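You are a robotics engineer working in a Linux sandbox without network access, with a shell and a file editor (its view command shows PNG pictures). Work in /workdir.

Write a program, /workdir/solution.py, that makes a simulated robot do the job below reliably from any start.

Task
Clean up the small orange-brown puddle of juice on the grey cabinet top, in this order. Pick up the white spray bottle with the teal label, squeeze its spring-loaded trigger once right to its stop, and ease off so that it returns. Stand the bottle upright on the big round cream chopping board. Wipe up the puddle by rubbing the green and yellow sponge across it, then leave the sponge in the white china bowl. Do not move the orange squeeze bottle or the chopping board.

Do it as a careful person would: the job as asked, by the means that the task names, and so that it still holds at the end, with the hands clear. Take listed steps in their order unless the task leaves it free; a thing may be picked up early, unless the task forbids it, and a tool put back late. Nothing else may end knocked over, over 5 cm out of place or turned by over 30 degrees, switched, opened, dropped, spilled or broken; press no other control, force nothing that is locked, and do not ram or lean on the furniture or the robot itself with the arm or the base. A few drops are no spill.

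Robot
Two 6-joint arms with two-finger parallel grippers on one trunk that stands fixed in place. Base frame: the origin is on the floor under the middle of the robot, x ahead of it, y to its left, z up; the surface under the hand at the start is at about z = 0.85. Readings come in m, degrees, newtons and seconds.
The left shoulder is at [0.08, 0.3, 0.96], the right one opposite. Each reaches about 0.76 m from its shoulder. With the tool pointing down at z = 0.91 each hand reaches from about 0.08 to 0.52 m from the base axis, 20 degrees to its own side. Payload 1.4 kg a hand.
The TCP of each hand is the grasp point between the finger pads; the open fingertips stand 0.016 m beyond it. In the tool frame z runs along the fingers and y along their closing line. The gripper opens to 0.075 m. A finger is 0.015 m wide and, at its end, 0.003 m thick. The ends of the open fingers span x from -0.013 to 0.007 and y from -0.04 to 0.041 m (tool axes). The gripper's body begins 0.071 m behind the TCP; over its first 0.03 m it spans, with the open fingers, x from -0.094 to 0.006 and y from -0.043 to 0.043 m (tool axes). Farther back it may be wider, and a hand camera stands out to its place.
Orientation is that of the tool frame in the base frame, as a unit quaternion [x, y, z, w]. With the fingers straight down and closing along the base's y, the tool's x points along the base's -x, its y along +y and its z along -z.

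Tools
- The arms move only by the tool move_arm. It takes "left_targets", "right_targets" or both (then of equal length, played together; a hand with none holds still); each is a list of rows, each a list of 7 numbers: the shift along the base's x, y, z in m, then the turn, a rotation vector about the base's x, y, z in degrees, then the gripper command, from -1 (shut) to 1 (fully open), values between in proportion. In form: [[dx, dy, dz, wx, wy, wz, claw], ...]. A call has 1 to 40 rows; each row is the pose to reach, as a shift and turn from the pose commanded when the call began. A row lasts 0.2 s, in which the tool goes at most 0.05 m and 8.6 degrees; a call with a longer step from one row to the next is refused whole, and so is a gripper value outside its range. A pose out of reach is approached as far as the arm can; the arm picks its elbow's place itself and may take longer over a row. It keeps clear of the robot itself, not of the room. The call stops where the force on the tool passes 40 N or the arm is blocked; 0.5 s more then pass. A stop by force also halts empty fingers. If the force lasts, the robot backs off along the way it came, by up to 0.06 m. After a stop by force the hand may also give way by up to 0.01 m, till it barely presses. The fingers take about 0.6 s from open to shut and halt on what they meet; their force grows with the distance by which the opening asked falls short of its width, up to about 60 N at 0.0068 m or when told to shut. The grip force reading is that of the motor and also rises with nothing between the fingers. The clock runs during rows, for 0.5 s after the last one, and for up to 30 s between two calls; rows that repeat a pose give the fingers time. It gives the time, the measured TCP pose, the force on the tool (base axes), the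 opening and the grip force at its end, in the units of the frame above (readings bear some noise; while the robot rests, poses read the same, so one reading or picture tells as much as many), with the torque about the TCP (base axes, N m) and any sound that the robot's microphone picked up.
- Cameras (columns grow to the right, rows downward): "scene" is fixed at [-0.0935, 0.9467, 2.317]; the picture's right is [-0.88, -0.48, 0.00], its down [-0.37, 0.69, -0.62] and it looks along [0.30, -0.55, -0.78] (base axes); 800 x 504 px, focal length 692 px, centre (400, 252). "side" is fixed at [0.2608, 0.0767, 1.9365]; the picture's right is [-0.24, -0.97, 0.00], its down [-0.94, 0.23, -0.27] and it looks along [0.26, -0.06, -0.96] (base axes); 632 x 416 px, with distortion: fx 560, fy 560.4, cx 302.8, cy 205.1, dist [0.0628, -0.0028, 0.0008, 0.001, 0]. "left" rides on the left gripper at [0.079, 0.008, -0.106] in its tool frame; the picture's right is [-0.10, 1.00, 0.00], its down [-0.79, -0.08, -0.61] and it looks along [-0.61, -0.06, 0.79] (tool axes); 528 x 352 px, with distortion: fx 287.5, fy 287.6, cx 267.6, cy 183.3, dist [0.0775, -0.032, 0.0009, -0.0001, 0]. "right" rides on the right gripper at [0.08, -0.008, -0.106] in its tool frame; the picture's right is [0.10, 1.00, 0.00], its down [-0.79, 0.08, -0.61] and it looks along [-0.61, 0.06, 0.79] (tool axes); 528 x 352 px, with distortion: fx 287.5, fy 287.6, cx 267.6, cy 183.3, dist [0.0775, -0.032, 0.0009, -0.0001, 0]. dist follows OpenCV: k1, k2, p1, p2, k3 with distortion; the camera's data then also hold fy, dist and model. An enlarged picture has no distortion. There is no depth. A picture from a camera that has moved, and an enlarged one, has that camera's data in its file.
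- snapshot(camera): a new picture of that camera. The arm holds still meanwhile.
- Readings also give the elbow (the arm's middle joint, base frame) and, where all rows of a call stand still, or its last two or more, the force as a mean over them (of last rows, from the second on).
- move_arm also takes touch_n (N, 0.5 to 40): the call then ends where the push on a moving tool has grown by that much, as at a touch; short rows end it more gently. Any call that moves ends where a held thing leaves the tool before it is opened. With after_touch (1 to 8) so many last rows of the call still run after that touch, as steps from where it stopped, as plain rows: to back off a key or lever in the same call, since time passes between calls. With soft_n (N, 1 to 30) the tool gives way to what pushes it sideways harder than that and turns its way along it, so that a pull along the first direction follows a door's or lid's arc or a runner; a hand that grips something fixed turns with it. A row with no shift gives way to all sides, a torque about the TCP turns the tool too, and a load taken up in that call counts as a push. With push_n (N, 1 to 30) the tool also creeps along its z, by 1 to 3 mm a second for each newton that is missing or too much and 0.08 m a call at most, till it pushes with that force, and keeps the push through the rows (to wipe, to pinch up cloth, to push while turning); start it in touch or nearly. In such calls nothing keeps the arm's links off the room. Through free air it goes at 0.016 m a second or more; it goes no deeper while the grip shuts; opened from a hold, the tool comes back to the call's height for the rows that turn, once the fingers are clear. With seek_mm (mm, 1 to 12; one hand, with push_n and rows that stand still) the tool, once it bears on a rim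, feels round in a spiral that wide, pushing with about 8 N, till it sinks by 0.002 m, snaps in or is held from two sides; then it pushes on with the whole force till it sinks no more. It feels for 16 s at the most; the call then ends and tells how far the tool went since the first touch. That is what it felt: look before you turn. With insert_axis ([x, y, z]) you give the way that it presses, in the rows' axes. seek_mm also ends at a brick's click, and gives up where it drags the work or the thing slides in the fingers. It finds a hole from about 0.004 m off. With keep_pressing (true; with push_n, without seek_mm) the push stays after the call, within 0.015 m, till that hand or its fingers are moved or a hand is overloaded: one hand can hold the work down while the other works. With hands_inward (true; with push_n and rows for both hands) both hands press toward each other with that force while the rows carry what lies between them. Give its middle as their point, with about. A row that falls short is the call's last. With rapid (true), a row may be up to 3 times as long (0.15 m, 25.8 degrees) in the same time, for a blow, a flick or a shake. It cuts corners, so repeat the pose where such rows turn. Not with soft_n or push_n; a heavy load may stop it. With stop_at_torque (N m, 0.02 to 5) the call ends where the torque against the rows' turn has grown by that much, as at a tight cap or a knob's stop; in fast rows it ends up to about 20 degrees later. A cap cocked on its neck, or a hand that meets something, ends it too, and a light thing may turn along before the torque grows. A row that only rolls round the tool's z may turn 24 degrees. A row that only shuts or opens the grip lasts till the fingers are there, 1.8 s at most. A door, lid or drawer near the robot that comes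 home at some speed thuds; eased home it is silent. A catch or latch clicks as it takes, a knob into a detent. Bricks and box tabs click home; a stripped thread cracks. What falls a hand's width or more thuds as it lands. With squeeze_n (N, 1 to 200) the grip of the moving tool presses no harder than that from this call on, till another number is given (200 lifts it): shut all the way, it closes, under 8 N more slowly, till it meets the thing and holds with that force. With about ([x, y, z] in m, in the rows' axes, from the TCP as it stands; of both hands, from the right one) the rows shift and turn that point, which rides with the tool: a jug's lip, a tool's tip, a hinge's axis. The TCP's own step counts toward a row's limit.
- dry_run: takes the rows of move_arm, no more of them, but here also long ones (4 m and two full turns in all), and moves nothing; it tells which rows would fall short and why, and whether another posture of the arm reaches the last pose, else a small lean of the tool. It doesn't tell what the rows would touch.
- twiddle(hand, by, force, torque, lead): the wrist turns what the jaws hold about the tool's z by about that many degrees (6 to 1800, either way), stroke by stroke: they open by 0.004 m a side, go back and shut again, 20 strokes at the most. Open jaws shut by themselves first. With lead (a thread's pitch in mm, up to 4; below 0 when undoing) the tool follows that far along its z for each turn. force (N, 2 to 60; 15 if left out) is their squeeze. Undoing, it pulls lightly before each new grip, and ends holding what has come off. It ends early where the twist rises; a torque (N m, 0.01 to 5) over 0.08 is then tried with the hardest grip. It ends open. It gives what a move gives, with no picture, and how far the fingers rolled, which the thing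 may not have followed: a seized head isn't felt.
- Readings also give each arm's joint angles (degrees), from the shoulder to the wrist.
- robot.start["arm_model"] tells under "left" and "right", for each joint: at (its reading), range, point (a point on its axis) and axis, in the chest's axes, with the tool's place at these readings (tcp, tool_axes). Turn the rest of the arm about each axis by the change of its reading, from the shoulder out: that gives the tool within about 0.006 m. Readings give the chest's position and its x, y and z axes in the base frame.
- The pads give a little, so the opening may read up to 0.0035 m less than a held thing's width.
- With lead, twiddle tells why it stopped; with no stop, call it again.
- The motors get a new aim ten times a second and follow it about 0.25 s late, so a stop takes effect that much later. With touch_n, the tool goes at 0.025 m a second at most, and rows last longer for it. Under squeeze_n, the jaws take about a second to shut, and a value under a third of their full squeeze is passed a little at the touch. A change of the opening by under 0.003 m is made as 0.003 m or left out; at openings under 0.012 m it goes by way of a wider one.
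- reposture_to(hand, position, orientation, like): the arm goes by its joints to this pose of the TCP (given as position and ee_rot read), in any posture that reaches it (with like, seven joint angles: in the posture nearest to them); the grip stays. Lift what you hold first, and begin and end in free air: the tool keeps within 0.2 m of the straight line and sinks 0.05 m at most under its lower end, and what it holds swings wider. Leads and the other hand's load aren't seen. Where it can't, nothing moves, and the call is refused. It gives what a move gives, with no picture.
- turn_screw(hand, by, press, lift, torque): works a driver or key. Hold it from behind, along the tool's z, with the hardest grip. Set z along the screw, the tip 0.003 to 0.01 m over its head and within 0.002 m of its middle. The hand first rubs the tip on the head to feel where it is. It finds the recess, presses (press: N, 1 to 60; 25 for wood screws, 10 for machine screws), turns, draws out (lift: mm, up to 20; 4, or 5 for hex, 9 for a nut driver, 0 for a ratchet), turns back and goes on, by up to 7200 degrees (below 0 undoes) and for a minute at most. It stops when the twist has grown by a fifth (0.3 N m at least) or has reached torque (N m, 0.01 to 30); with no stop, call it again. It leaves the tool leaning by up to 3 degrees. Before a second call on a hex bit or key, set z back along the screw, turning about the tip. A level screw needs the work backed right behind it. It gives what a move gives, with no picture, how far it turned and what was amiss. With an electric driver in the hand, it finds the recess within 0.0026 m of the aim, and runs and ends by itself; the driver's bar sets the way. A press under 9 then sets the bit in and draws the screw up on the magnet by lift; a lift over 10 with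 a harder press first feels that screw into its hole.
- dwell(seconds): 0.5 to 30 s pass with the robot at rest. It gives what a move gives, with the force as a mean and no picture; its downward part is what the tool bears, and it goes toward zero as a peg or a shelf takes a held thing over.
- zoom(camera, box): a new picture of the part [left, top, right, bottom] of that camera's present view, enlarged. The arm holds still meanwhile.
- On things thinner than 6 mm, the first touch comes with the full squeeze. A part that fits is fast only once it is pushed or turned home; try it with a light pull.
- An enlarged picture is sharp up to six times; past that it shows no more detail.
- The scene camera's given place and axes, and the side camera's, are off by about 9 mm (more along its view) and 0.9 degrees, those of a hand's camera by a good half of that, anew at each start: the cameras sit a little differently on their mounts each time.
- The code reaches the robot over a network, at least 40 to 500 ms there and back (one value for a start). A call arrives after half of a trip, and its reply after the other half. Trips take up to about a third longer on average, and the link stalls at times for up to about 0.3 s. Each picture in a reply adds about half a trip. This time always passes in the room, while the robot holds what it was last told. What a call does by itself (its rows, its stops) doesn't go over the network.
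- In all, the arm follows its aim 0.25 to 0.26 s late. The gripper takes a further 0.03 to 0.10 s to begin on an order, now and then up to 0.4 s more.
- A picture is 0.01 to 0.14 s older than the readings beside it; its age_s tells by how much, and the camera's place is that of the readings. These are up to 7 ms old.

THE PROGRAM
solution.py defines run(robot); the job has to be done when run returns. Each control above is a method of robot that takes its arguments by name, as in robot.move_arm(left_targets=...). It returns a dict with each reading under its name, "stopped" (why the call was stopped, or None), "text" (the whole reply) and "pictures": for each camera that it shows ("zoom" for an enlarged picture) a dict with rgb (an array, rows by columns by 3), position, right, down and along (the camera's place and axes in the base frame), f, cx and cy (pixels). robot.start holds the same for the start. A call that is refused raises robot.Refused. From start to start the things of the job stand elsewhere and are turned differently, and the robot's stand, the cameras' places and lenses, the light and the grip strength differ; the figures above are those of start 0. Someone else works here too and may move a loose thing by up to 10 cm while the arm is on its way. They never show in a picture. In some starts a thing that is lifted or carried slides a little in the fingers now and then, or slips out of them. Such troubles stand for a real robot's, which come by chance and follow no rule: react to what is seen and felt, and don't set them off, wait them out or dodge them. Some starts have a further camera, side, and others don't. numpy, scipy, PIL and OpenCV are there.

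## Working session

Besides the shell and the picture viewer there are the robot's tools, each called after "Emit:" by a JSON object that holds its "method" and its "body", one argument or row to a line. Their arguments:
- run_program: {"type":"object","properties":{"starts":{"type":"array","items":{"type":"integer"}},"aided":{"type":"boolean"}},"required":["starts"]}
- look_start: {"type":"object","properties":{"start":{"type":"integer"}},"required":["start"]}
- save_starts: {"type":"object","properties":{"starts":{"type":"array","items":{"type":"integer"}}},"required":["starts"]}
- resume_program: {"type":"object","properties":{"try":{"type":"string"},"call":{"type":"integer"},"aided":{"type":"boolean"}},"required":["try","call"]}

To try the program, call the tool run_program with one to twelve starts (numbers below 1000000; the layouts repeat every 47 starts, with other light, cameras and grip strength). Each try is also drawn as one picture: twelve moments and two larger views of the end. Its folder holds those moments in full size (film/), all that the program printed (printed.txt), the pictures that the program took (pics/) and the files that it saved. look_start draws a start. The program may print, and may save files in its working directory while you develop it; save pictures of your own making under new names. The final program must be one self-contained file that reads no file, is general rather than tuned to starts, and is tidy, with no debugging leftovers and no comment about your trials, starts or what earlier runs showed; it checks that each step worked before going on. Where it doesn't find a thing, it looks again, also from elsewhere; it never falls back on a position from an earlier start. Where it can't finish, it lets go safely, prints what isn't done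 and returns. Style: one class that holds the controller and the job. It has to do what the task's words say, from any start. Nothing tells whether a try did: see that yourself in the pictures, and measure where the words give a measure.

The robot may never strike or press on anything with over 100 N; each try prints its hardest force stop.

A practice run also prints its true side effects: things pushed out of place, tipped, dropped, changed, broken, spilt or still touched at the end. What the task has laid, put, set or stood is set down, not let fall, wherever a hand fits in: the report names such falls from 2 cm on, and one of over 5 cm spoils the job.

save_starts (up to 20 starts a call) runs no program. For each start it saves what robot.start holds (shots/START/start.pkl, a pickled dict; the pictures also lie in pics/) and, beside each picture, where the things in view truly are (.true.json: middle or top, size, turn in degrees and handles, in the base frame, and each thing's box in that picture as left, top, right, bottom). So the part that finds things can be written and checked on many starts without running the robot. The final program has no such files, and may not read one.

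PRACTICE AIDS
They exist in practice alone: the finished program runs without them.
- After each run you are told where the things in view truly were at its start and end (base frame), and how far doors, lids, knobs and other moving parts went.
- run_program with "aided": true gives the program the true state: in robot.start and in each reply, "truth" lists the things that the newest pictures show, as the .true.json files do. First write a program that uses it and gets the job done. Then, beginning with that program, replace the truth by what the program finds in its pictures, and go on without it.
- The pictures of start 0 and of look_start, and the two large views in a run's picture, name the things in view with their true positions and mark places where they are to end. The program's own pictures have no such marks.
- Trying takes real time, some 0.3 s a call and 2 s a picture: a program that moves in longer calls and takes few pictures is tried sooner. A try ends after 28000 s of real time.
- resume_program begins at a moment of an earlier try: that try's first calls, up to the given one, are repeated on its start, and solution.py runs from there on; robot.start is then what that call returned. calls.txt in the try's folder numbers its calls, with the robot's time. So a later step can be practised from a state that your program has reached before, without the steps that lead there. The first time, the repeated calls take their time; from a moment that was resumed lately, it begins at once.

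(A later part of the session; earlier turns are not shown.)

Emit:
{"method": "run_program", "body": {
  "starts": [94,95,96,97,98,99,100,101,102,103,104,138]
}}

```text
start 94: the program ran to its end; ended at 153 s after 84 calls; force stops 0; side effects: none; picture: runs/036_start94/film.png
truly, at the start (base frame, m): spray bottle middle [0.597, -0.1, 0.985], turned 72.0 degrees; spray bottle trigger middle [0.586, -0.135, 1.075], turned to -0.0 degrees (shut 0.0, open 20.0); chopping board middle [0.566, 0.255, 0.858], turned 94.0 degrees; sponge middle [0.436, -0.216, 0.867]; china bowl middle [0.621, -0.266, 0.878], turned 85.0 degrees; chilli squeeze bottle middle [0.446, -0.342, 0.956], turned 25.0 degrees; cabinet drawer middle [0.499, 0.233, 0.688], slid to 0.0 (shut 0.0, open 0.26); sink scraper middle [0.578, 0.496, 0.859], turned -88.0 degrees; dish soap bottle middle [0.732, 0.532, 0.957], turned -40.0 degrees; spice jar middle [0.465, -0.446, 1.278], turned -115.0 degrees; spice jar middle [0.52, -0.483, 1.284], turned -110.0 degrees; freezer door middle [0.287, -0.665, 1.005], turned to 0.0 degrees (shut 0.0, open 110.0); spice jar middle [0.413, -0.478, 1.28], turned -118.0 degrees
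truly, at the end (base frame, m): spray bottle middle [0.514, 0.191, 1.001], turned 48.0 degrees; spray bottle trigger middle [0.49, 0.164, 1.092], turned to -0.0 degrees (shut 0.0, open 20.0); chopping board middle [0.566, 0.255, 0.858], turned 94.0 degrees; sponge middle [0.626, -0.267, 0.877]; china bowl middle [0.621, -0.266, 0.878], turned 85.0 degrees; chilli squeeze bottle middle [0.446, -0.342, 0.956], turned 25.0 degrees; spice jar middle [0.465, -0.446, 1.278], turned -115.0 degrees; spice jar middle [0.413, -0.478, 1.28], turned -118.0 degrees; spice jar lid middle [0.465, -0.446, 1.323], turned -115.0 degrees; spice jar lid middle [0.413, -0.478, 1.327], turned -118.0 degrees; spice jar middle [0.392, -0.54, 1.278], turned -132.0 degrees; spice jar middle [0.52, -0.483, 1.284], turned -110.0 degrees; spice jar middle [0.472, -0.522, 1.28], turned -120.0 degrees; spice jar lid middle [0.392, -0.54, 1.323], turned -132.0 degrees; cabinet drawer middle [0.499, 0.233, 0.688], slid to 0.0 (shut 0.0, open 0.26); spice jar lid middle [0.472, -0.522, 1.327], turned -120.0 degrees
truly, parts that move: spray bottle trigger turns from 0 (shut) to 20 (open) degrees: -0 at the start, -0 to 20 on the way, -0 at the end; cabinet drawer slides from 0 (shut) to 260 (open) mm: 0 at the start, 0 to 0 on the way, 0 at the end; freezer door turns from 0 (shut) to 110 (open) degrees: 0 at the start, 0 to 0 on the way, 0 at the end; tall cabinet door turns from 0 (shut) to 88 (open) degrees: 0 at the start, 0 to 0 on the way, 0 at the end
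The job is done.

start 95: the program ran to its end; ended at 196 s after 91 calls; force stops 0; side effects: none; picture: runs/036_start95/film.png
truly, at the start (base frame, m): spray bottle middle [0.698, -0.126, 0.985], turned -163.0 degrees; spray bottle trigger middle [0.734, -0.116, 1.075], turned to -0.0 degrees (shut 0.0, open 20.0); chopping board middle [0.62, 0.137, 0.858], turned -179.0 degrees; sponge middle [0.555, -0.243, 0.866]; china bowl middle [0.71, -0.367, 0.878], turned -3.0 degrees; chilli squeeze bottle middle [0.561, -0.388, 0.955], turned 110.0 degrees; cabinet drawer middle [0.599, 0.183, 0.688], slid to 0.0 (shut 0.0, open 0.26); sink scraper middle [0.678, 0.446, 0.859], turned -88.0 degrees; freezer door middle [0.387, -0.715, 1.005], turned to 0.0 degrees (shut 0.0, open 110.0); tall cabinet door middle [0.494, -0.221, 0.466], turned to 0.0 degrees (shut 0.0, open 88.0)
truly, at the end (base frame, m): spray bottle middle [0.61, 0.117, 1.001], turned -147.0 degrees; spray bottle trigger middle [0.641, 0.137, 1.091], turned to -0.0 degrees (shut 0.0, open 20.0); chopping board middle [0.62, 0.137, 0.858], turned -179.0 degrees; sponge middle [0.716, -0.366, 0.877]; china bowl middle [0.71, -0.367, 0.878], turned -3.0 degrees; chilli squeeze bottle middle [0.561, -0.388, 0.955], turned 110.0 degrees; spice jar middle [0.513, -0.528, 1.28], turned -118.0 degrees; spice jar middle [0.565, -0.496, 1.278], turned -115.0 degrees
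truly, parts that move: spray bottle trigger turns from 0 (shut) to 20 (open) degrees: -0 at the start, -0 to 20 on the way, -0 at the end; cabinet drawer slides from 0 (shut) to 260 (open) mm: 0 at the start, 0 to 0 on the way, 0 at the end; freezer door turns from 0 (shut) to 110 (open) degrees: 0 at the start, 0 to 0 on the way, 0 at the end; tall cabinet door turns from 0 (shut) to 88 (open) degrees: 0 at the start, 0 to 0 on the way, 0 at the end
The job is done.

start 96: the program ran to its end; ended at 157 s after 87 calls; force stops 0; side effects: none; picture: runs/036_start96/film.png
truly, at the start (base frame, m): spray bottle middle [0.575, -0.127, 0.985], turned -90.0 degrees; spray bottle trigger middle [0.575, -0.091, 1.075], turned to -0.0 degrees (shut 0.0, open 20.0); chopping board middle [0.535, 0.135, 0.858], turned -90.0 degrees; sponge middle [0.486, -0.267, 0.866]; china bowl middle [0.693, -0.295, 0.878], turned -77.0 degrees; chilli squeeze bottle middle [0.482, -0.384, 0.955], turned -176.0 degrees; cabinet drawer middle [0.499, 0.183, 0.688], slid to 0.0 (shut 0.0, open 0.26); sink scraper middle [0.578, 0.446, 0.859], turned -88.0 degrees; dish soap bottle middle [0.732, 0.482, 0.957], turned -40.0 degrees; tall cabinet door middle [0.394, -0.221, 0.466], turned to 0.0 degrees (shut 0.0, open 88.0); freezer door middle [0.287, -0.715, 1.005], turned to 0.0 degrees (shut 0.0, open 110.0); sink colander middle [0.525, 0.722, 0.818], turned -90.0 degrees
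truly, at the end (base frame, m): spray bottle middle [0.527, 0.13, 1.001], turned -63.0 degrees; spray bottle trigger middle [0.51, 0.163, 1.092], turned to -0.0 degrees (shut 0.0, open 20.0); chopping board middle [0.535, 0.135, 0.858], turned -90.0 degrees; sponge middle [0.698, -0.294, 0.877]; china bowl middle [0.693, -0.295, 0.878], turned -77.0 degrees; chilli squeeze bottle middle [0.482, -0.384, 0.955], turned -176.0 degrees; sink scraper middle [0.578, 0.446, 0.859], turned -88.0 degrees; spice jar middle [0.465, -0.496, 1.278], turned -115.0 degrees; spice jar middle [0.413, -0.528, 1.28], turned -118.0 degrees; cabinet drawer middle [0.499, 0.183, 0.688], slid to 0.0 (shut 0.0, open 0.26); spice jar lid middle [0.465, -0.496, 1.323], turned -115.0 degrees; spice jar lid middle [0.413, -0.528, 1.327], turned -118.0 degrees; spice jar middle [0.52, -0.533, 1.284], turned -110.0 degrees
truly, parts that move: spray bottle trigger turns from 0 (shut) to 20 (open) degrees: -0 at the start, -0 to 20 on the way, -0 at the end; cabinet drawer slides from 0 (shut) to 260 (open) mm: 0 at the start, 0 to 0 on the way, 0 at the end; tall cabinet door turns from 0 (shut) to 88 (open) degrees: 0 at the start, 0 to 0 on the way, 0 at the end; freezer door turns from 0 (shut) to 110 (open) degrees: 0 at the start, 0 to 0 on the way, 0 at the end
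The job is done.

start 97: the program ran to its end; ended at 185 s after 81 calls; force stops 0; side effects: none; picture: runs/036_start97/film.png
truly, at the start (base frame, m): spray bottle middle [0.645, -0.122, 0.985], turned -80.0 degrees; spray bottle trigger middle [0.639, -0.085, 1.075], turned to -0.0 degrees (shut 0.0, open 20.0); chopping board middle [0.587, 0.152, 0.858], turned 96.0 degrees; sponge middle [0.499, -0.299, 0.866]; china bowl middle [0.725, -0.355, 0.878], turned 39.0 degrees; chilli squeeze bottle middle [0.489, -0.403, 0.956], turned 10.0 degrees; cabinet drawer middle [0.549, 0.183, 0.688], slid to 0.0 (shut 0.0, open 0.26); sink scraper middle [0.628, 0.446, 0.859], turned -88.0 degrees; dish soap bottle middle [0.782, 0.482, 0.957], turned -40.0 degrees; tall cabinet door middle [0.444, -0.221, 0.466], turned to 0.0 degrees (shut 0.0, open 88.0); freezer door middle [0.337, -0.715, 1.005], turned to 0.0 degrees (shut 0.0, open 110.0)
truly, at the end (base frame, m): spray bottle middle [0.585, 0.143, 1.001], turned -131.0 degrees; spray bottle trigger middle [0.609, 0.171, 1.092], turned to -0.0 degrees (shut 0.0, open 20.0); chopping board middle [0.587, 0.152, 0.858], turned 96.0 degrees; sponge middle [0.73, -0.356, 0.877]; china bowl middle [0.725, -0.355, 0.878], turned 39.0 degrees; chilli squeeze bottle middle [0.489, -0.403, 0.956], turned 10.0 degrees; spice jar middle [0.463, -0.528, 1.28], turned -118.0 degrees; spice jar middle [0.515, -0.496, 1.278], turned -115.0 degrees; spice jar lid middle [0.515, -0.496, 1.323], turned -115.0 degrees; spice jar lid middle [0.463, -0.528, 1.327], turned -118.0 degrees; sink scraper middle [0.628, 0.446, 0.859], turned -88.0 degrees; cabinet drawer middle [0.549, 0.183, 0.688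], slid to 0.0 (shut 0.0, open 0.26)
truly, parts that move: spray bottle trigger turns from 0 (shut) to 20 (open) degrees: -0 at the start, -0 to 20 on the way, -0 at the end; cabinet drawer slides from 0 (shut) to 260 (open) mm: 0 at the start, 0 to 0 on the way, 0 at the end; tall cabinet door turns from 0 (shut) to 88 (open) degrees: 0 at the start, 0 to 0 on the way, 0 at the end; freezer door turns from 0 (shut) to 110 (open) degrees: 0 at the start, 0 to 0 on the way, 0 at the end
The job is done.

start 98: the program ran to its end; ended at 196 s after 84 calls; force stops 0; side effects: none; picture: runs/036_start98/film.png
truly, at the start (base frame, m): spray bottle middle [0.699, -0.043, 0.985], turned 11.0 degrees; spray bottle trigger middle [0.663, -0.05, 1.075], turned to -0.0 degrees (shut 0.0, open 20.0); chopping board middle [0.618, 0.254, 0.858], turned -89.0 degrees; sponge middle [0.562, -0.223, 0.866]; china bowl middle [0.747, -0.312, 0.878], turned -64.0 degrees; chilli squeeze bottle middle [0.577, -0.322, 0.955], turned -160.0 degrees; cabinet drawer middle [0.599, 0.233, 0.688], slid to 0.0 (shut 0.0, open 0.26); sink scraper middle [0.678, 0.496, 0.859], turned -88.0 degrees; freezer door middle [0.387, -0.665, 1.005], turned to 0.0 degrees (shut 0.0, open 110.0); tall cabinet door middle [0.494, -0.171, 0.466], turned to 0.0 degrees (shut 0.0, open 88.0); spice jar middle [0.513, -0.478, 1.28], turned -118.0 degrees
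truly, at the end (base frame, m): spray bottle middle [0.566, 0.2, 1.001], turned 39.0 degrees; spray bottle trigger middle [0.538, 0.177, 1.092], turned to -0.0 degrees (shut 0.0, open 20.0); chopping board middle [0.618, 0.254, 0.858], turned -89.0 degrees; sponge middle [0.749, -0.311, 0.876]; china bowl middle [0.747, -0.312, 0.878], turned -64.0 degrees; chilli squeeze bottle middle [0.577, -0.322, 0.955], turned -160.0 degrees; spice jar middle [0.513, -0.478, 1.28], turned -118.0 degrees; spice jar middle [0.565, -0.446, 1.278], turned -115.0 degrees; spice jar lid middle [0.513, -0.478, 1.327], turned -118.0 degrees; spice jar middle [0.492, -0.54, 1.278], turned -132.0 degrees; spice jar lid middle [0.565, -0.446, 1.323], turned -115.0 degrees
truly, parts that move: spray bottle trigger turns from 0 (shut) to 20 (open) degrees: -0 at the start, -0 to 20 on the way, -0 at the end; cabinet drawer slides from 0 (shut) to 260 (open) mm: 0 at the start, 0 to 0 on the way, 0 at the end; freezer door turns from 0 (shut) to 110 (open) degrees: 0 at the start, 0 to 0 on the way, 0 at the end; tall cabinet door turns from 0 (shut) to 88 (open) degrees: 0 at the start, 0 to 0 on the way, 0 at the end
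The job is done.

start 99: the program ran to its end; ended at 168 s after 124 calls; force stops 0; side effects: bench sponge was laid on the spill, not wiped over it; picture: runs/036_start99/film.png
truly, at the start (base frame, m): spray bottle middle [0.686, -0.057, 0.985], turned -153.0 degrees; spray bottle trigger middle [0.719, -0.041, 1.075], turned to -0.0 degrees (shut 0.0, open 20.0); chopping board middle [0.669, 0.189, 0.858], turned 88.0 degrees; sponge middle [0.552, -0.219, 0.866]; china bowl middle [0.748, -0.325, 0.878], turned 91.0 degrees; chilli squeeze bottle middle [0.521, -0.358, 0.956], turned 79.0 degrees; cabinet drawer middle [0.599, 0.233, 0.688], slid to 0.0 (shut 0.0, open 0.26); sink scraper middle [0.678, 0.496, 0.859], turned -88.0 degrees; freezer door middle [0.387, -0.665, 1.005], turned to 0.0 degrees (shut 0.0, open 110.0)
truly, at the end (base frame, m): spray bottle middle [0.645, -0.042, 0.985], turned -147.0 degrees; spray bottle trigger middle [0.676, -0.022, 1.075], turned to -0.0 degrees (shut 0.0, open 20.0); chopping board middle [0.669, 0.189, 0.858], turned 88.0 degrees; sponge middle [0.552, -0.219, 0.866]; china bowl middle [0.748, -0.325, 0.878], turned 91.0 degrees; chilli squeeze bottle middle [0.521, -0.358, 0.956], turned 79.0 degrees; spice jar middle [0.513, -0.478, 1.28], turned -118.0 degrees; spice jar middle [0.565, -0.446, 1.278], turned -115.0 degrees; spice jar lid middle [0.513, -0.478, 1.327], turned -118.0 degrees; spice jar middle [0.492, -0.54, 1.278], turned -132.0 degrees; spice jar lid middle [0.565, -0.446, 1.323], turned -115.0 degrees
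truly, parts that move: spray bottle trigger turns from 0 (shut) to 20 (open) degrees: -0 at the start, -0 to 20 on the way, -0 at the end; cabinet drawer slides from 0 (shut) to 260 (open) mm: 0 at the start, 0 to 0 on the way, 0 at the end; freezer door turns from 0 (shut) to 110 (open) degrees: 0 at the start, 0 to 0 on the way, 0 at the end
Stopping: the spray bottle could not be handled
Not done: stand the bottle on the board; wipe up the puddle; leave the sponge in the bowl.

start 100: the program ran to its end; ended at 166 s after 92 calls; force stops 0; side effects: none; picture: runs/036_start100/film.png
truly, at the start (base frame, m): spray bottle middle [0.684, -0.083, 0.985], turned -174.0 degrees; spray bottle trigger middle [0.721, -0.079, 1.075], turned to -0.0 degrees (shut 0.0, open 20.0); chopping board middle [0.654, 0.226, 0.858], turned -82.0 degrees; sponge middle [0.535, -0.241, 0.867]; china bowl middle [0.717, -0.24, 0.878], turned -71.0 degrees; chilli squeeze bottle middle [0.531, -0.347, 0.956], turned -89.0 degrees; cabinet drawer middle [0.599, 0.233, 0.688], slid to 0.0 (shut 0.0, open 0.26); sink scraper middle [0.678, 0.496, 0.859], turned -88.0 degrees; freezer door middle [0.387, -0.665, 1.005], turned to 0.0 degrees (shut 0.0, open 110.0)
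truly, at the end (base frame, m): spray bottle middle [0.591, 0.176, 1.001], turned -140.0 degrees; spray bottle trigger middle [0.619, 0.199, 1.092], turned to -0.0 degrees (shut 0.0, open 20.0); chopping board middle [0.654, 0.226, 0.858], turned -82.0 degrees; sponge middle [0.721, -0.234, 0.878]; china bowl middle [0.717, -0.24, 0.878], turned -71.0 degrees; chilli squeeze bottle middle [0.531, -0.347, 0.956], turned -89.0 degrees; spice jar middle [0.565, -0.446, 1.278], turned -115.0 degrees; spice jar lid middle [0.513, -0.478, 1.327], turned -118.0 degrees; spice jar lid middle [0.565, -0.446, 1.323], turned -115.0 degrees
truly, parts that move: spray bottle trigger turns from 0 (shut) to 20 (open) degrees: -0 at the start, -0 to 20 on the way, -0 at the end; cabinet drawer slides from 0 (shut) to 260 (open) mm: 0 at the start, 0 to 0 on the way, 0 at the end; freezer door turns from 0 (shut) to 110 (open) degrees: 0 at the start, 0 to 0 on the way, 0 at the end; tall cabinet door turns from 0 (shut) to 88 (open) degrees: 0 at the start, 0 to 0 on the way, 0 at the end
The job is done.

start 101: the program ran to its end; ended at 178 s after 98 calls; force stops 0; side effects: none; picture: runs/036_start101/film.png
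truly, at the start (base frame, m): spray bottle middle [0.697, -0.142, 0.985], turned -1.0 degrees; spray bottle trigger middle [0.66, -0.141, 1.075], turned to -0.0 degrees (shut 0.0, open 20.0); chopping board middle [0.686, 0.157, 0.858], turned 109.0 degrees; sponge middle [0.542, -0.277, 0.867]; china bowl middle [0.713, -0.328, 0.878], turned -68.0 degrees; chilli squeeze bottle middle [0.568, -0.395, 0.955], turned 19.0 degrees; cabinet drawer middle [0.599, 0.183, 0.688], slid to 0.0 (shut 0.0, open 0.26); sink scraper middle [0.678, 0.446, 0.859], turned -88.0 degrees; freezer door middle [0.387, -0.715, 1.005], turned to 0.0 degrees (shut 0.0, open 110.0); tall cabinet door middle [0.494, -0.221, 0.466], turned to 0.0 degrees (shut 0.0, open 88.0)
truly, at the end (base frame, m): spray bottle middle [0.628, 0.112, 1.001], turned 33.0 degrees; spray bottle trigger middle [0.598, 0.092, 1.092], turned to -0.0 degrees (shut 0.0, open 20.0); chopping board middle [0.686, 0.157, 0.858], turned 109.0 degrees; sponge middle [0.717, -0.33, 0.877]; china bowl middle [0.713, -0.328, 0.878], turned -68.0 degrees; chilli squeeze bottle middle [0.568, -0.395, 0.955], turned 19.0 degrees; spice jar middle [0.513, -0.528, 1.28], turned -118.0 degrees; spice jar middle [0.565, -0.496, 1.278], turned -115.0 degrees
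truly, parts that move: spray bottle trigger turns from 0 (shut) to 20 (open) degrees: -0 at the start, -0 to 20 on the way, -0 at the end; cabinet drawer slides from 0 (shut) to 260 (open) mm: 0 at the start, 0 to 0 on the way, 0 at the end; freezer door turns from 0 (shut) to 110 (open) degrees: 0 at the start, 0 to 0 on the way, 0 at the end; tall cabinet door turns from 0 (shut) to 88 (open) degrees: 0 at the start, 0 to 0 on the way, 0 at the end
The job is done.

start 102: the program ran to its end; ended at 159 s after 86 calls; force stops 0; side effects: none; picture: runs/036_start102/film.png
truly, at the start (base frame, m): spray bottle middle [0.639, -0.115, 0.985], turned 37.0 degrees; spray bottle trigger middle [0.61, -0.137, 1.075], turned to -0.0 degrees (shut 0.0, open 20.0); chopping board middle [0.67, 0.142, 0.858], turned -2.0 degrees; sponge middle [0.511, -0.269, 0.866]; china bowl middle [0.678, -0.314, 0.878], turned 100.0 degrees; chilli squeeze bottle middle [0.461, -0.377, 0.956], turned -72.0 degrees; cabinet drawer middle [0.549, 0.183, 0.688], slid to 0.0 (shut 0.0, open 0.26); sink scraper middle [0.628, 0.446, 0.859], turned -88.0 degrees; dish soap bottle middle [0.782, 0.482, 0.957], turned -40.0 degrees; freezer door middle [0.337, -0.715, 1.005], turned to 0.0 degrees (shut 0.0, open 110.0); tall cabinet door middle [0.444, -0.221, 0.466], turned to 0.0 degrees (shut 0.0, open 88.0)
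truly, at the end (base frame, m): spray bottle middle [0.623, 0.109, 1.001], turned 41.0 degrees; spray bottle trigger middle [0.595, 0.085, 1.091], turned to -0.0 degrees (shut 0.0, open 20.0); chopping board middle [0.67, 0.142, 0.858], turned -3.0 degrees; sponge middle [0.677, -0.312, 0.878]; china bowl middle [0.678, -0.314, 0.878], turned 100.0 degrees; chilli squeeze bottle middle [0.461, -0.377, 0.956], turned -72.0 degrees; spice jar middle [0.463, -0.528, 1.28], turned -118.0 degrees; spice jar middle [0.515, -0.496, 1.278], turned -115.0 degrees; spice jar lid middle [0.515, -0.496, 1.323], turned -115.0 degrees; spice jar lid middle [0.463, -0.528, 1.327], turned -118.0 degrees; sink scraper middle [0.628, 0.446, 0.859], turned -88.0 degrees
truly, parts that move: spray bottle trigger turns from 0 (shut) to 20 (open) degrees: -0 at the start, -0 to 20 on the way, -0 at the end; cabinet drawer slides from 0 (shut) to 260 (open) mm: 0 at the start, 0 to 0 on the way, 0 at the end; freezer door turns from 0 (shut) to 110 (open) degrees: 0 at the start, 0 to 0 on the way, 0 at the end; tall cabinet door turns from 0 (shut) to 88 (open) degrees: 0 at the start, 0 to 0 on the way, 0 at the end
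The job is done.

start 103: the program ran to its end; ended at 170 s after 80 calls; force stops 0; side effects: none; picture: runs/036_start103/film.png
truly, at the start (base frame, m): spray bottle middle [0.635, -0.061, 0.985], turned -179.0 degrees; spray bottle trigger middle [0.671, -0.06, 1.075], turned to -0.0 degrees (shut 0.0, open 20.0); chopping board middle [0.64, 0.224, 0.858], turned 83.0 degrees; sponge middle [0.517, -0.194, 0.866]; china bowl middle [0.688, -0.262, 0.878], turned -116.0 degrees; chilli squeeze bottle middle [0.495, -0.287, 0.956], turned -83.0 degrees; cabinet drawer middle [0.549, 0.233, 0.688], slid to 0.0 (shut 0.0, open 0.26); sink scraper middle [0.628, 0.496, 0.859], turned -88.0 degrees; freezer door middle [0.337, -0.665, 1.005], turned to 0.0 degrees (shut 0.0, open 110.0)
truly, at the end (base frame, m): spray bottle middle [0.592, 0.181, 1.001], turned -140.0 degrees; spray bottle trigger middle [0.621, 0.205, 1.092], turned to -0.0 degrees (shut 0.0, open 20.0); chopping board middle [0.64, 0.224, 0.858], turned 83.0 degrees; sponge middle [0.692, -0.265, 0.876]; china bowl middle [0.688, -0.262, 0.878], turned -117.0 degrees; chilli squeeze bottle middle [0.495, -0.287, 0.956], turned -83.0 degrees; spice jar middle [0.463, -0.478, 1.28], turned -118.0 degrees; spice jar middle [0.515, -0.446, 1.278], turned -115.0 degrees; spice jar lid middle [0.463, -0.478, 1.327], turned -118.0 degrees; spice jar lid middle [0.515, -0.446, 1.323], turned -115.0 degrees; spice jar middle [0.442, -0.54, 1.278], turned -132.0 degrees; spice jar middle [0.522, -0.522, 1.28], turned -120.0 degrees; spice jar middle [0.57, -0.483, 1.284], turned -110.0 degrees; freezer door middle [0.337, -0.665, 1.005], turned to 0.0 degrees (shut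 0.0, open 110.0)
truly, parts that move: spray bottle trigger turns from 0 (shut) to 20 (open) degrees: -0 at the start, -0 to 20 on the way, -0 at the end; cabinet drawer slides from 0 (shut) to 260 (open) mm: 0 at the start, 0 to 0 on the way, 0 at the end; freezer door turns from 0 (shut) to 110 (open) degrees: 0 at the start, 0 to 0 on the way, 0 at the end; tall cabinet door turns from 0 (shut) to 88 (open) degrees: 0 at the start, 0 to 0 on the way, 0 at the end
The job is done.

start 104: the program ran to its end; ended at 202 s after 99 calls; force stops 0; side effects: none; picture: runs/036_start104/film.png
truly, at the start (base frame, m): spray bottle middle [0.689, -0.007, 0.985], turned -175.0 degrees; spray bottle trigger middle [0.726, -0.004, 1.075], turned to -0.0 degrees (shut 0.0, open 20.0); chopping board middle [0.724, 0.287, 0.858], turned -98.0 degrees; sponge middle [0.535, -0.128, 0.867]; china bowl middle [0.707, -0.256, 0.878], turned -11.0 degrees; chilli squeeze bottle middle [0.524, -0.269, 0.956], turned -88.0 degrees; cabinet drawer middle [0.599, 0.283, 0.688], slid to 0.0 (shut 0.0, open 0.26); sink scraper middle [0.678, 0.546, 0.859], turned -88.0 degrees; freezer door middle [0.387, -0.615, 1.005], turned to 0.0 degrees (shut 0.0, open 110.0); tall cabinet door middle [0.494, -0.121, 0.466], turned to 0.0 degrees (shut 0.0, open 88.0)
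truly, at the end (base frame, m): spray bottle middle [0.722, 0.281, 1.001], turned 152.0 degrees; spray bottle trigger middle [0.754, 0.263, 1.092], turned to -0.0 degrees (shut 0.0, open 20.0); chopping board middle [0.724, 0.287, 0.858], turned -98.0 degrees; sponge middle [0.703, -0.254, 0.877]; china bowl middle [0.707, -0.256, 0.878], turned -11.0 degrees; chilli squeeze bottle middle [0.524, -0.269, 0.956], turned -88.0 degrees; spice jar middle [0.513, -0.428, 1.28], turned -118.0 degrees; spice jar middle [0.565, -0.396, 1.278], turned -115.0 degrees; spice jar lid middle [0.513, -0.428, 1.327], turned -118.0 degrees; spice jar middle [0.492, -0.49, 1.278], turned -132.0 degrees; freezer door middle [0.387, -0.615, 1.005], turned to 0.0 degrees (shut 0.0, open 110.0); spice jar lid middle [0.565, -0.396, 1.323], turned -115.0 degrees; spice jar lid middle [0.492, -0.49, 1.323], turned -132.0 degrees; spice jar middle [0.572, -0.472, 1.28], turned -120.0 degrees; spice jar middle [0.62, -0.433, 1.284], turned -110.0 degrees
truly, parts that move: spray bottle trigger turns from 0 (shut) to 20 (open) degrees: -0 at the start, -0 to 20 on the way, -0 at the end; cabinet drawer slides from 0 (shut) to 260 (open) mm: 0 at the start, 0 to 0 on the way, 0 at the end; freezer door turns from 0 (shut) to 110 (open) degrees: 0 at the start, 0 to 0 on the way, 0 at the end; tall cabinet door turns from 0 (shut) to 88 (open) degrees: 0 at the start, 0 to 0 on the way, 0 at the end
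The job is done.

start 138: the program ran to its end; ended at 164 s after 90 calls; force stops 0; side effects: none; picture: runs/036_start138/film.png
truly, at the start (base frame, m): spray bottle middle [0.654, -0.077, 0.985], turned -151.0 degrees; spray bottle trigger middle [0.686, -0.059, 1.075], turned to -0.0 degrees (shut 0.0, open 20.0); chopping board middle [0.68, 0.232, 0.858], turned 177.0 degrees; sponge middle [0.486, -0.247, 0.867]; china bowl middle [0.687, -0.259, 0.878], turned 79.0 degrees; chilli squeeze bottle middle [0.483, -0.353, 0.956], turned -80.0 degrees; cabinet drawer middle [0.549, 0.233, 0.688], slid to 0.0 (shut 0.0, open 0.26); sink scraper middle [0.628, 0.496, 0.859], turned -88.0 degrees; freezer door middle [0.337, -0.665, 1.005], turned to 0.0 degrees (shut 0.0, open 110.0)
truly, at the end (base frame, m): spray bottle middle [0.63, 0.156, 1.001], turned -139.0 degrees; spray bottle trigger middle [0.657, 0.18, 1.092], turned to -0.0 degrees (shut 0.0, open 20.0); chopping board middle [0.68, 0.232, 0.858], turned 177.0 degrees; sponge middle [0.691, -0.251, 0.877]; china bowl middle [0.686, -0.254, 0.878], turned 76.0 degrees; chilli squeeze bottle middle [0.483, -0.353, 0.956], turned -80.0 degrees; spice jar middle [0.463, -0.478, 1.28], turned -118.0 degrees; spice jar middle [0.515, -0.446, 1.278], turned -115.0 degrees; spice jar lid middle [0.463, -0.478, 1.327], turned -118.0 degrees; spice jar lid middle [0.515, -0.446, 1.323], turned -115.0 degrees; spice jar middle [0.442, -0.54, 1.278], turned -132.0 degrees; freezer door middle [0.337, -0.665, 1.005], turned to 0.0 degrees (shut 0.0, open 110.0); spice jar middle [0.522, -0.522, 1.28], turned -120.0 degrees; spice jar lid middle [0.442, -0.54, 1.323], turned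 -132.0 degrees; spice jar middle [0.57, -0.483, 1.284], turned -110.0 degrees; cabinet drawer middle [0.549, 0.233, 0.688], slid to 0.0 (shut 0.0, open 0.26)
truly, parts that move: spray bottle trigger turns from 0 (shut) to 20 (open) degrees: -0 at the start, -0 to 20 on the way, -0 at the end; cabinet drawer slides from 0 (shut) to 260 (open) mm: 0 at the start, 0 to 0 on the way, 0 at the end; freezer door turns from 0 (shut) to 110 (open) degrees: 0 at the start, 0 to 0 on the way, 0 at the end; tall cabinet door turns from 0 (shut) to 88 (open) degrees: 0 at the start, 0 to 0 on the way, 0 at the end
The job is done.
```

```bash
cd /workdir; awk '{printf "%s:%s:%s ", $1,$2,substr($4,1,4)}' runs/036_start99/calls.txt; echo; grep -c reposture runs/036*/calls.txt | tr '\n' ' '; ls runs/036_start99/pics | grep png | tr '\n' ' '
```

```text
1:17.3:move 2:20.2:move 3:20.5:snap 4:24.1:move 5:27.3:move 6:27.6:snap 7:29.0:zoom 8:29.5:zoom 9:43.0:zoom 10:43.8:zoom 11:44.3:zoom 12:44.9:zoom 13:45.9:zoom 14:49.2:move 15:49.5:zoom 16:50.2:snap 17:53.9:move 18:54.2:snap 19:57.1:move 20:57.4:zoom 21:58.5:zoom 22:59.1:zoom 23:60.7:move 24:61.0:zoom 25:61.8:snap 26:63.0:move 27:63.3:zoom 28:64.6:zoom 29:65.2:zoom 30:66.8:move 31:67.1:zoom 32:67.8:snap 33:69.0:move 34:69.3:zoom 35:70.5:zoom 36:71.0:zoom 37:71.8:zoom 38:72.5:snap 39:73.7:move 40:74.0:zoom 41:75.2:zoom 42:75.6:zoom 43:76.4:zoom 44:77.2:snap 45:78.4:move 46:78.7:zoom 47:79.7:zoom 48:80.1:zoom 49:80.9:zoom 50:81.7:snap 51:82.8:move 52:83.2:zoom 53:84.5:zoom 54:85.0:zoom 55:85.8:zoom 56:86.6:snap 57:87.8:move 58:88.1:zoom 59:89.3:zoom 60:89.8:zoom 61:91.3:move 62:91.6:zoom 63:92.3:snap 64:93.5:move 65:93.8:zoom 66:95.0:zoom 67:95.4:zoom 68:96.9:move 69:97.2:zoom 70:97.9:snap 71:99.1:move 72:99.4:zoom 73:100.6:zoom 74:101.1:zoom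 75:102.6:move 76:102.9:zoom 77:103.7:snap 78:104.9:move 79:105.2:zoom 80:106.5:zoom 81:107.0:zoom 82:107.8:zoom 83:108.7:snap 84:110.0:move 85:110.2:zoom 86:111.1:zoom 87:111.6:zoom 88:113.1:move 89:113.4:zoom 90:114.4:snap 91:115.6:move 92:115.9:zoom 93:117.2:zoom 94:117.7:zoom 95:118.5:zoom 96:119.2:snap 97:122.1:move 98:122.4:snap 99:123.9:move 100:124.2:snap 101:127.2:move 102:127.5:snap 103:128.8:move 104:129.1:snap 105:130.9:move 106:134.1:move 107:134.4:snap 108:136.4:move 109:140.1:move 110:140.5:snap 111:142.8:move 112:143.1:snap 113:145.3:move 114:145.6:snap 115:147.8:move 116:149.2:move 117:151.5:move 118:151.8:snap 119:156.1:move 120:157.5:move 121:158.9:move 122:161.6:move 123:165.2:move 124:168.2:move 
runs/036_start100/calls.txt:0 runs/036_start101/calls.txt:0 runs/036_start102/calls.txt:0 runs/036_start103/calls.txt:0 runs/036_start104/calls.txt:0 runs/036_start138/calls.txt:1 runs/036_start94/calls.txt:0 runs/036_start95/calls.txt:0 runs/036_start96/calls.txt:1 runs/036_start97/calls.txt:0 runs/036_start98/calls.txt:0 runs/036_start99/calls.txt:0 000_left.png 000_right.png 000_scene.png 000_side.png 004_left.png 008_right.png 009_zoom.png 010_zoom.png 012_zoom.png 014_zoom.png 015_zoom.png 016_zoom.png 017_zoom.png 020_zoom.png 021_right.png 023_right.png 026_zoom.png 027_zoom.png 028_zoom.png 031_zoom.png 032_right.png 034_zoom.png 035_zoom.png 036_zoom.png 039_zoom.png 040_right.png 042_zoom.png 043_zoom.png 044_zoom.png 045_zoom.png 047_right.png 049_zoom.png 050_zoom.png 051_zoom.png 052_zoom.png 053_right.png 056_zoom.png 057_zoom.png 058_zoom.png 059_zoom.png 060_right.png 063_zoom.png 064_zoom.png 065_zoom.png 066_zoom.png 067_right.png 069_zoom.png 071_zoom.png 072_zoom.png 074_zoom.png 075_right.png 078_zoom.png 079_zoom.png 080_zoom.png 082_zoom.png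 083_right.png 086_zoom.png 087_zoom.png 088_zoom.png 090_zoom.png 091_right.png 094_zoom.png 095_zoom.png 096_zoom.png 097_zoom.png 098_right.png 100_zoom.png 101_zoom.png 103_zoom.png 105_zoom.png 106_right.png 108_zoom.png 109_zoom.png 111_zoom.png 112_zoom.png 113_right.png 115_right.png 118_right.png 120_right.png 122_right.png 126_right.png 130_left.png 132_left.png 134_left.png 139_left.png 
```

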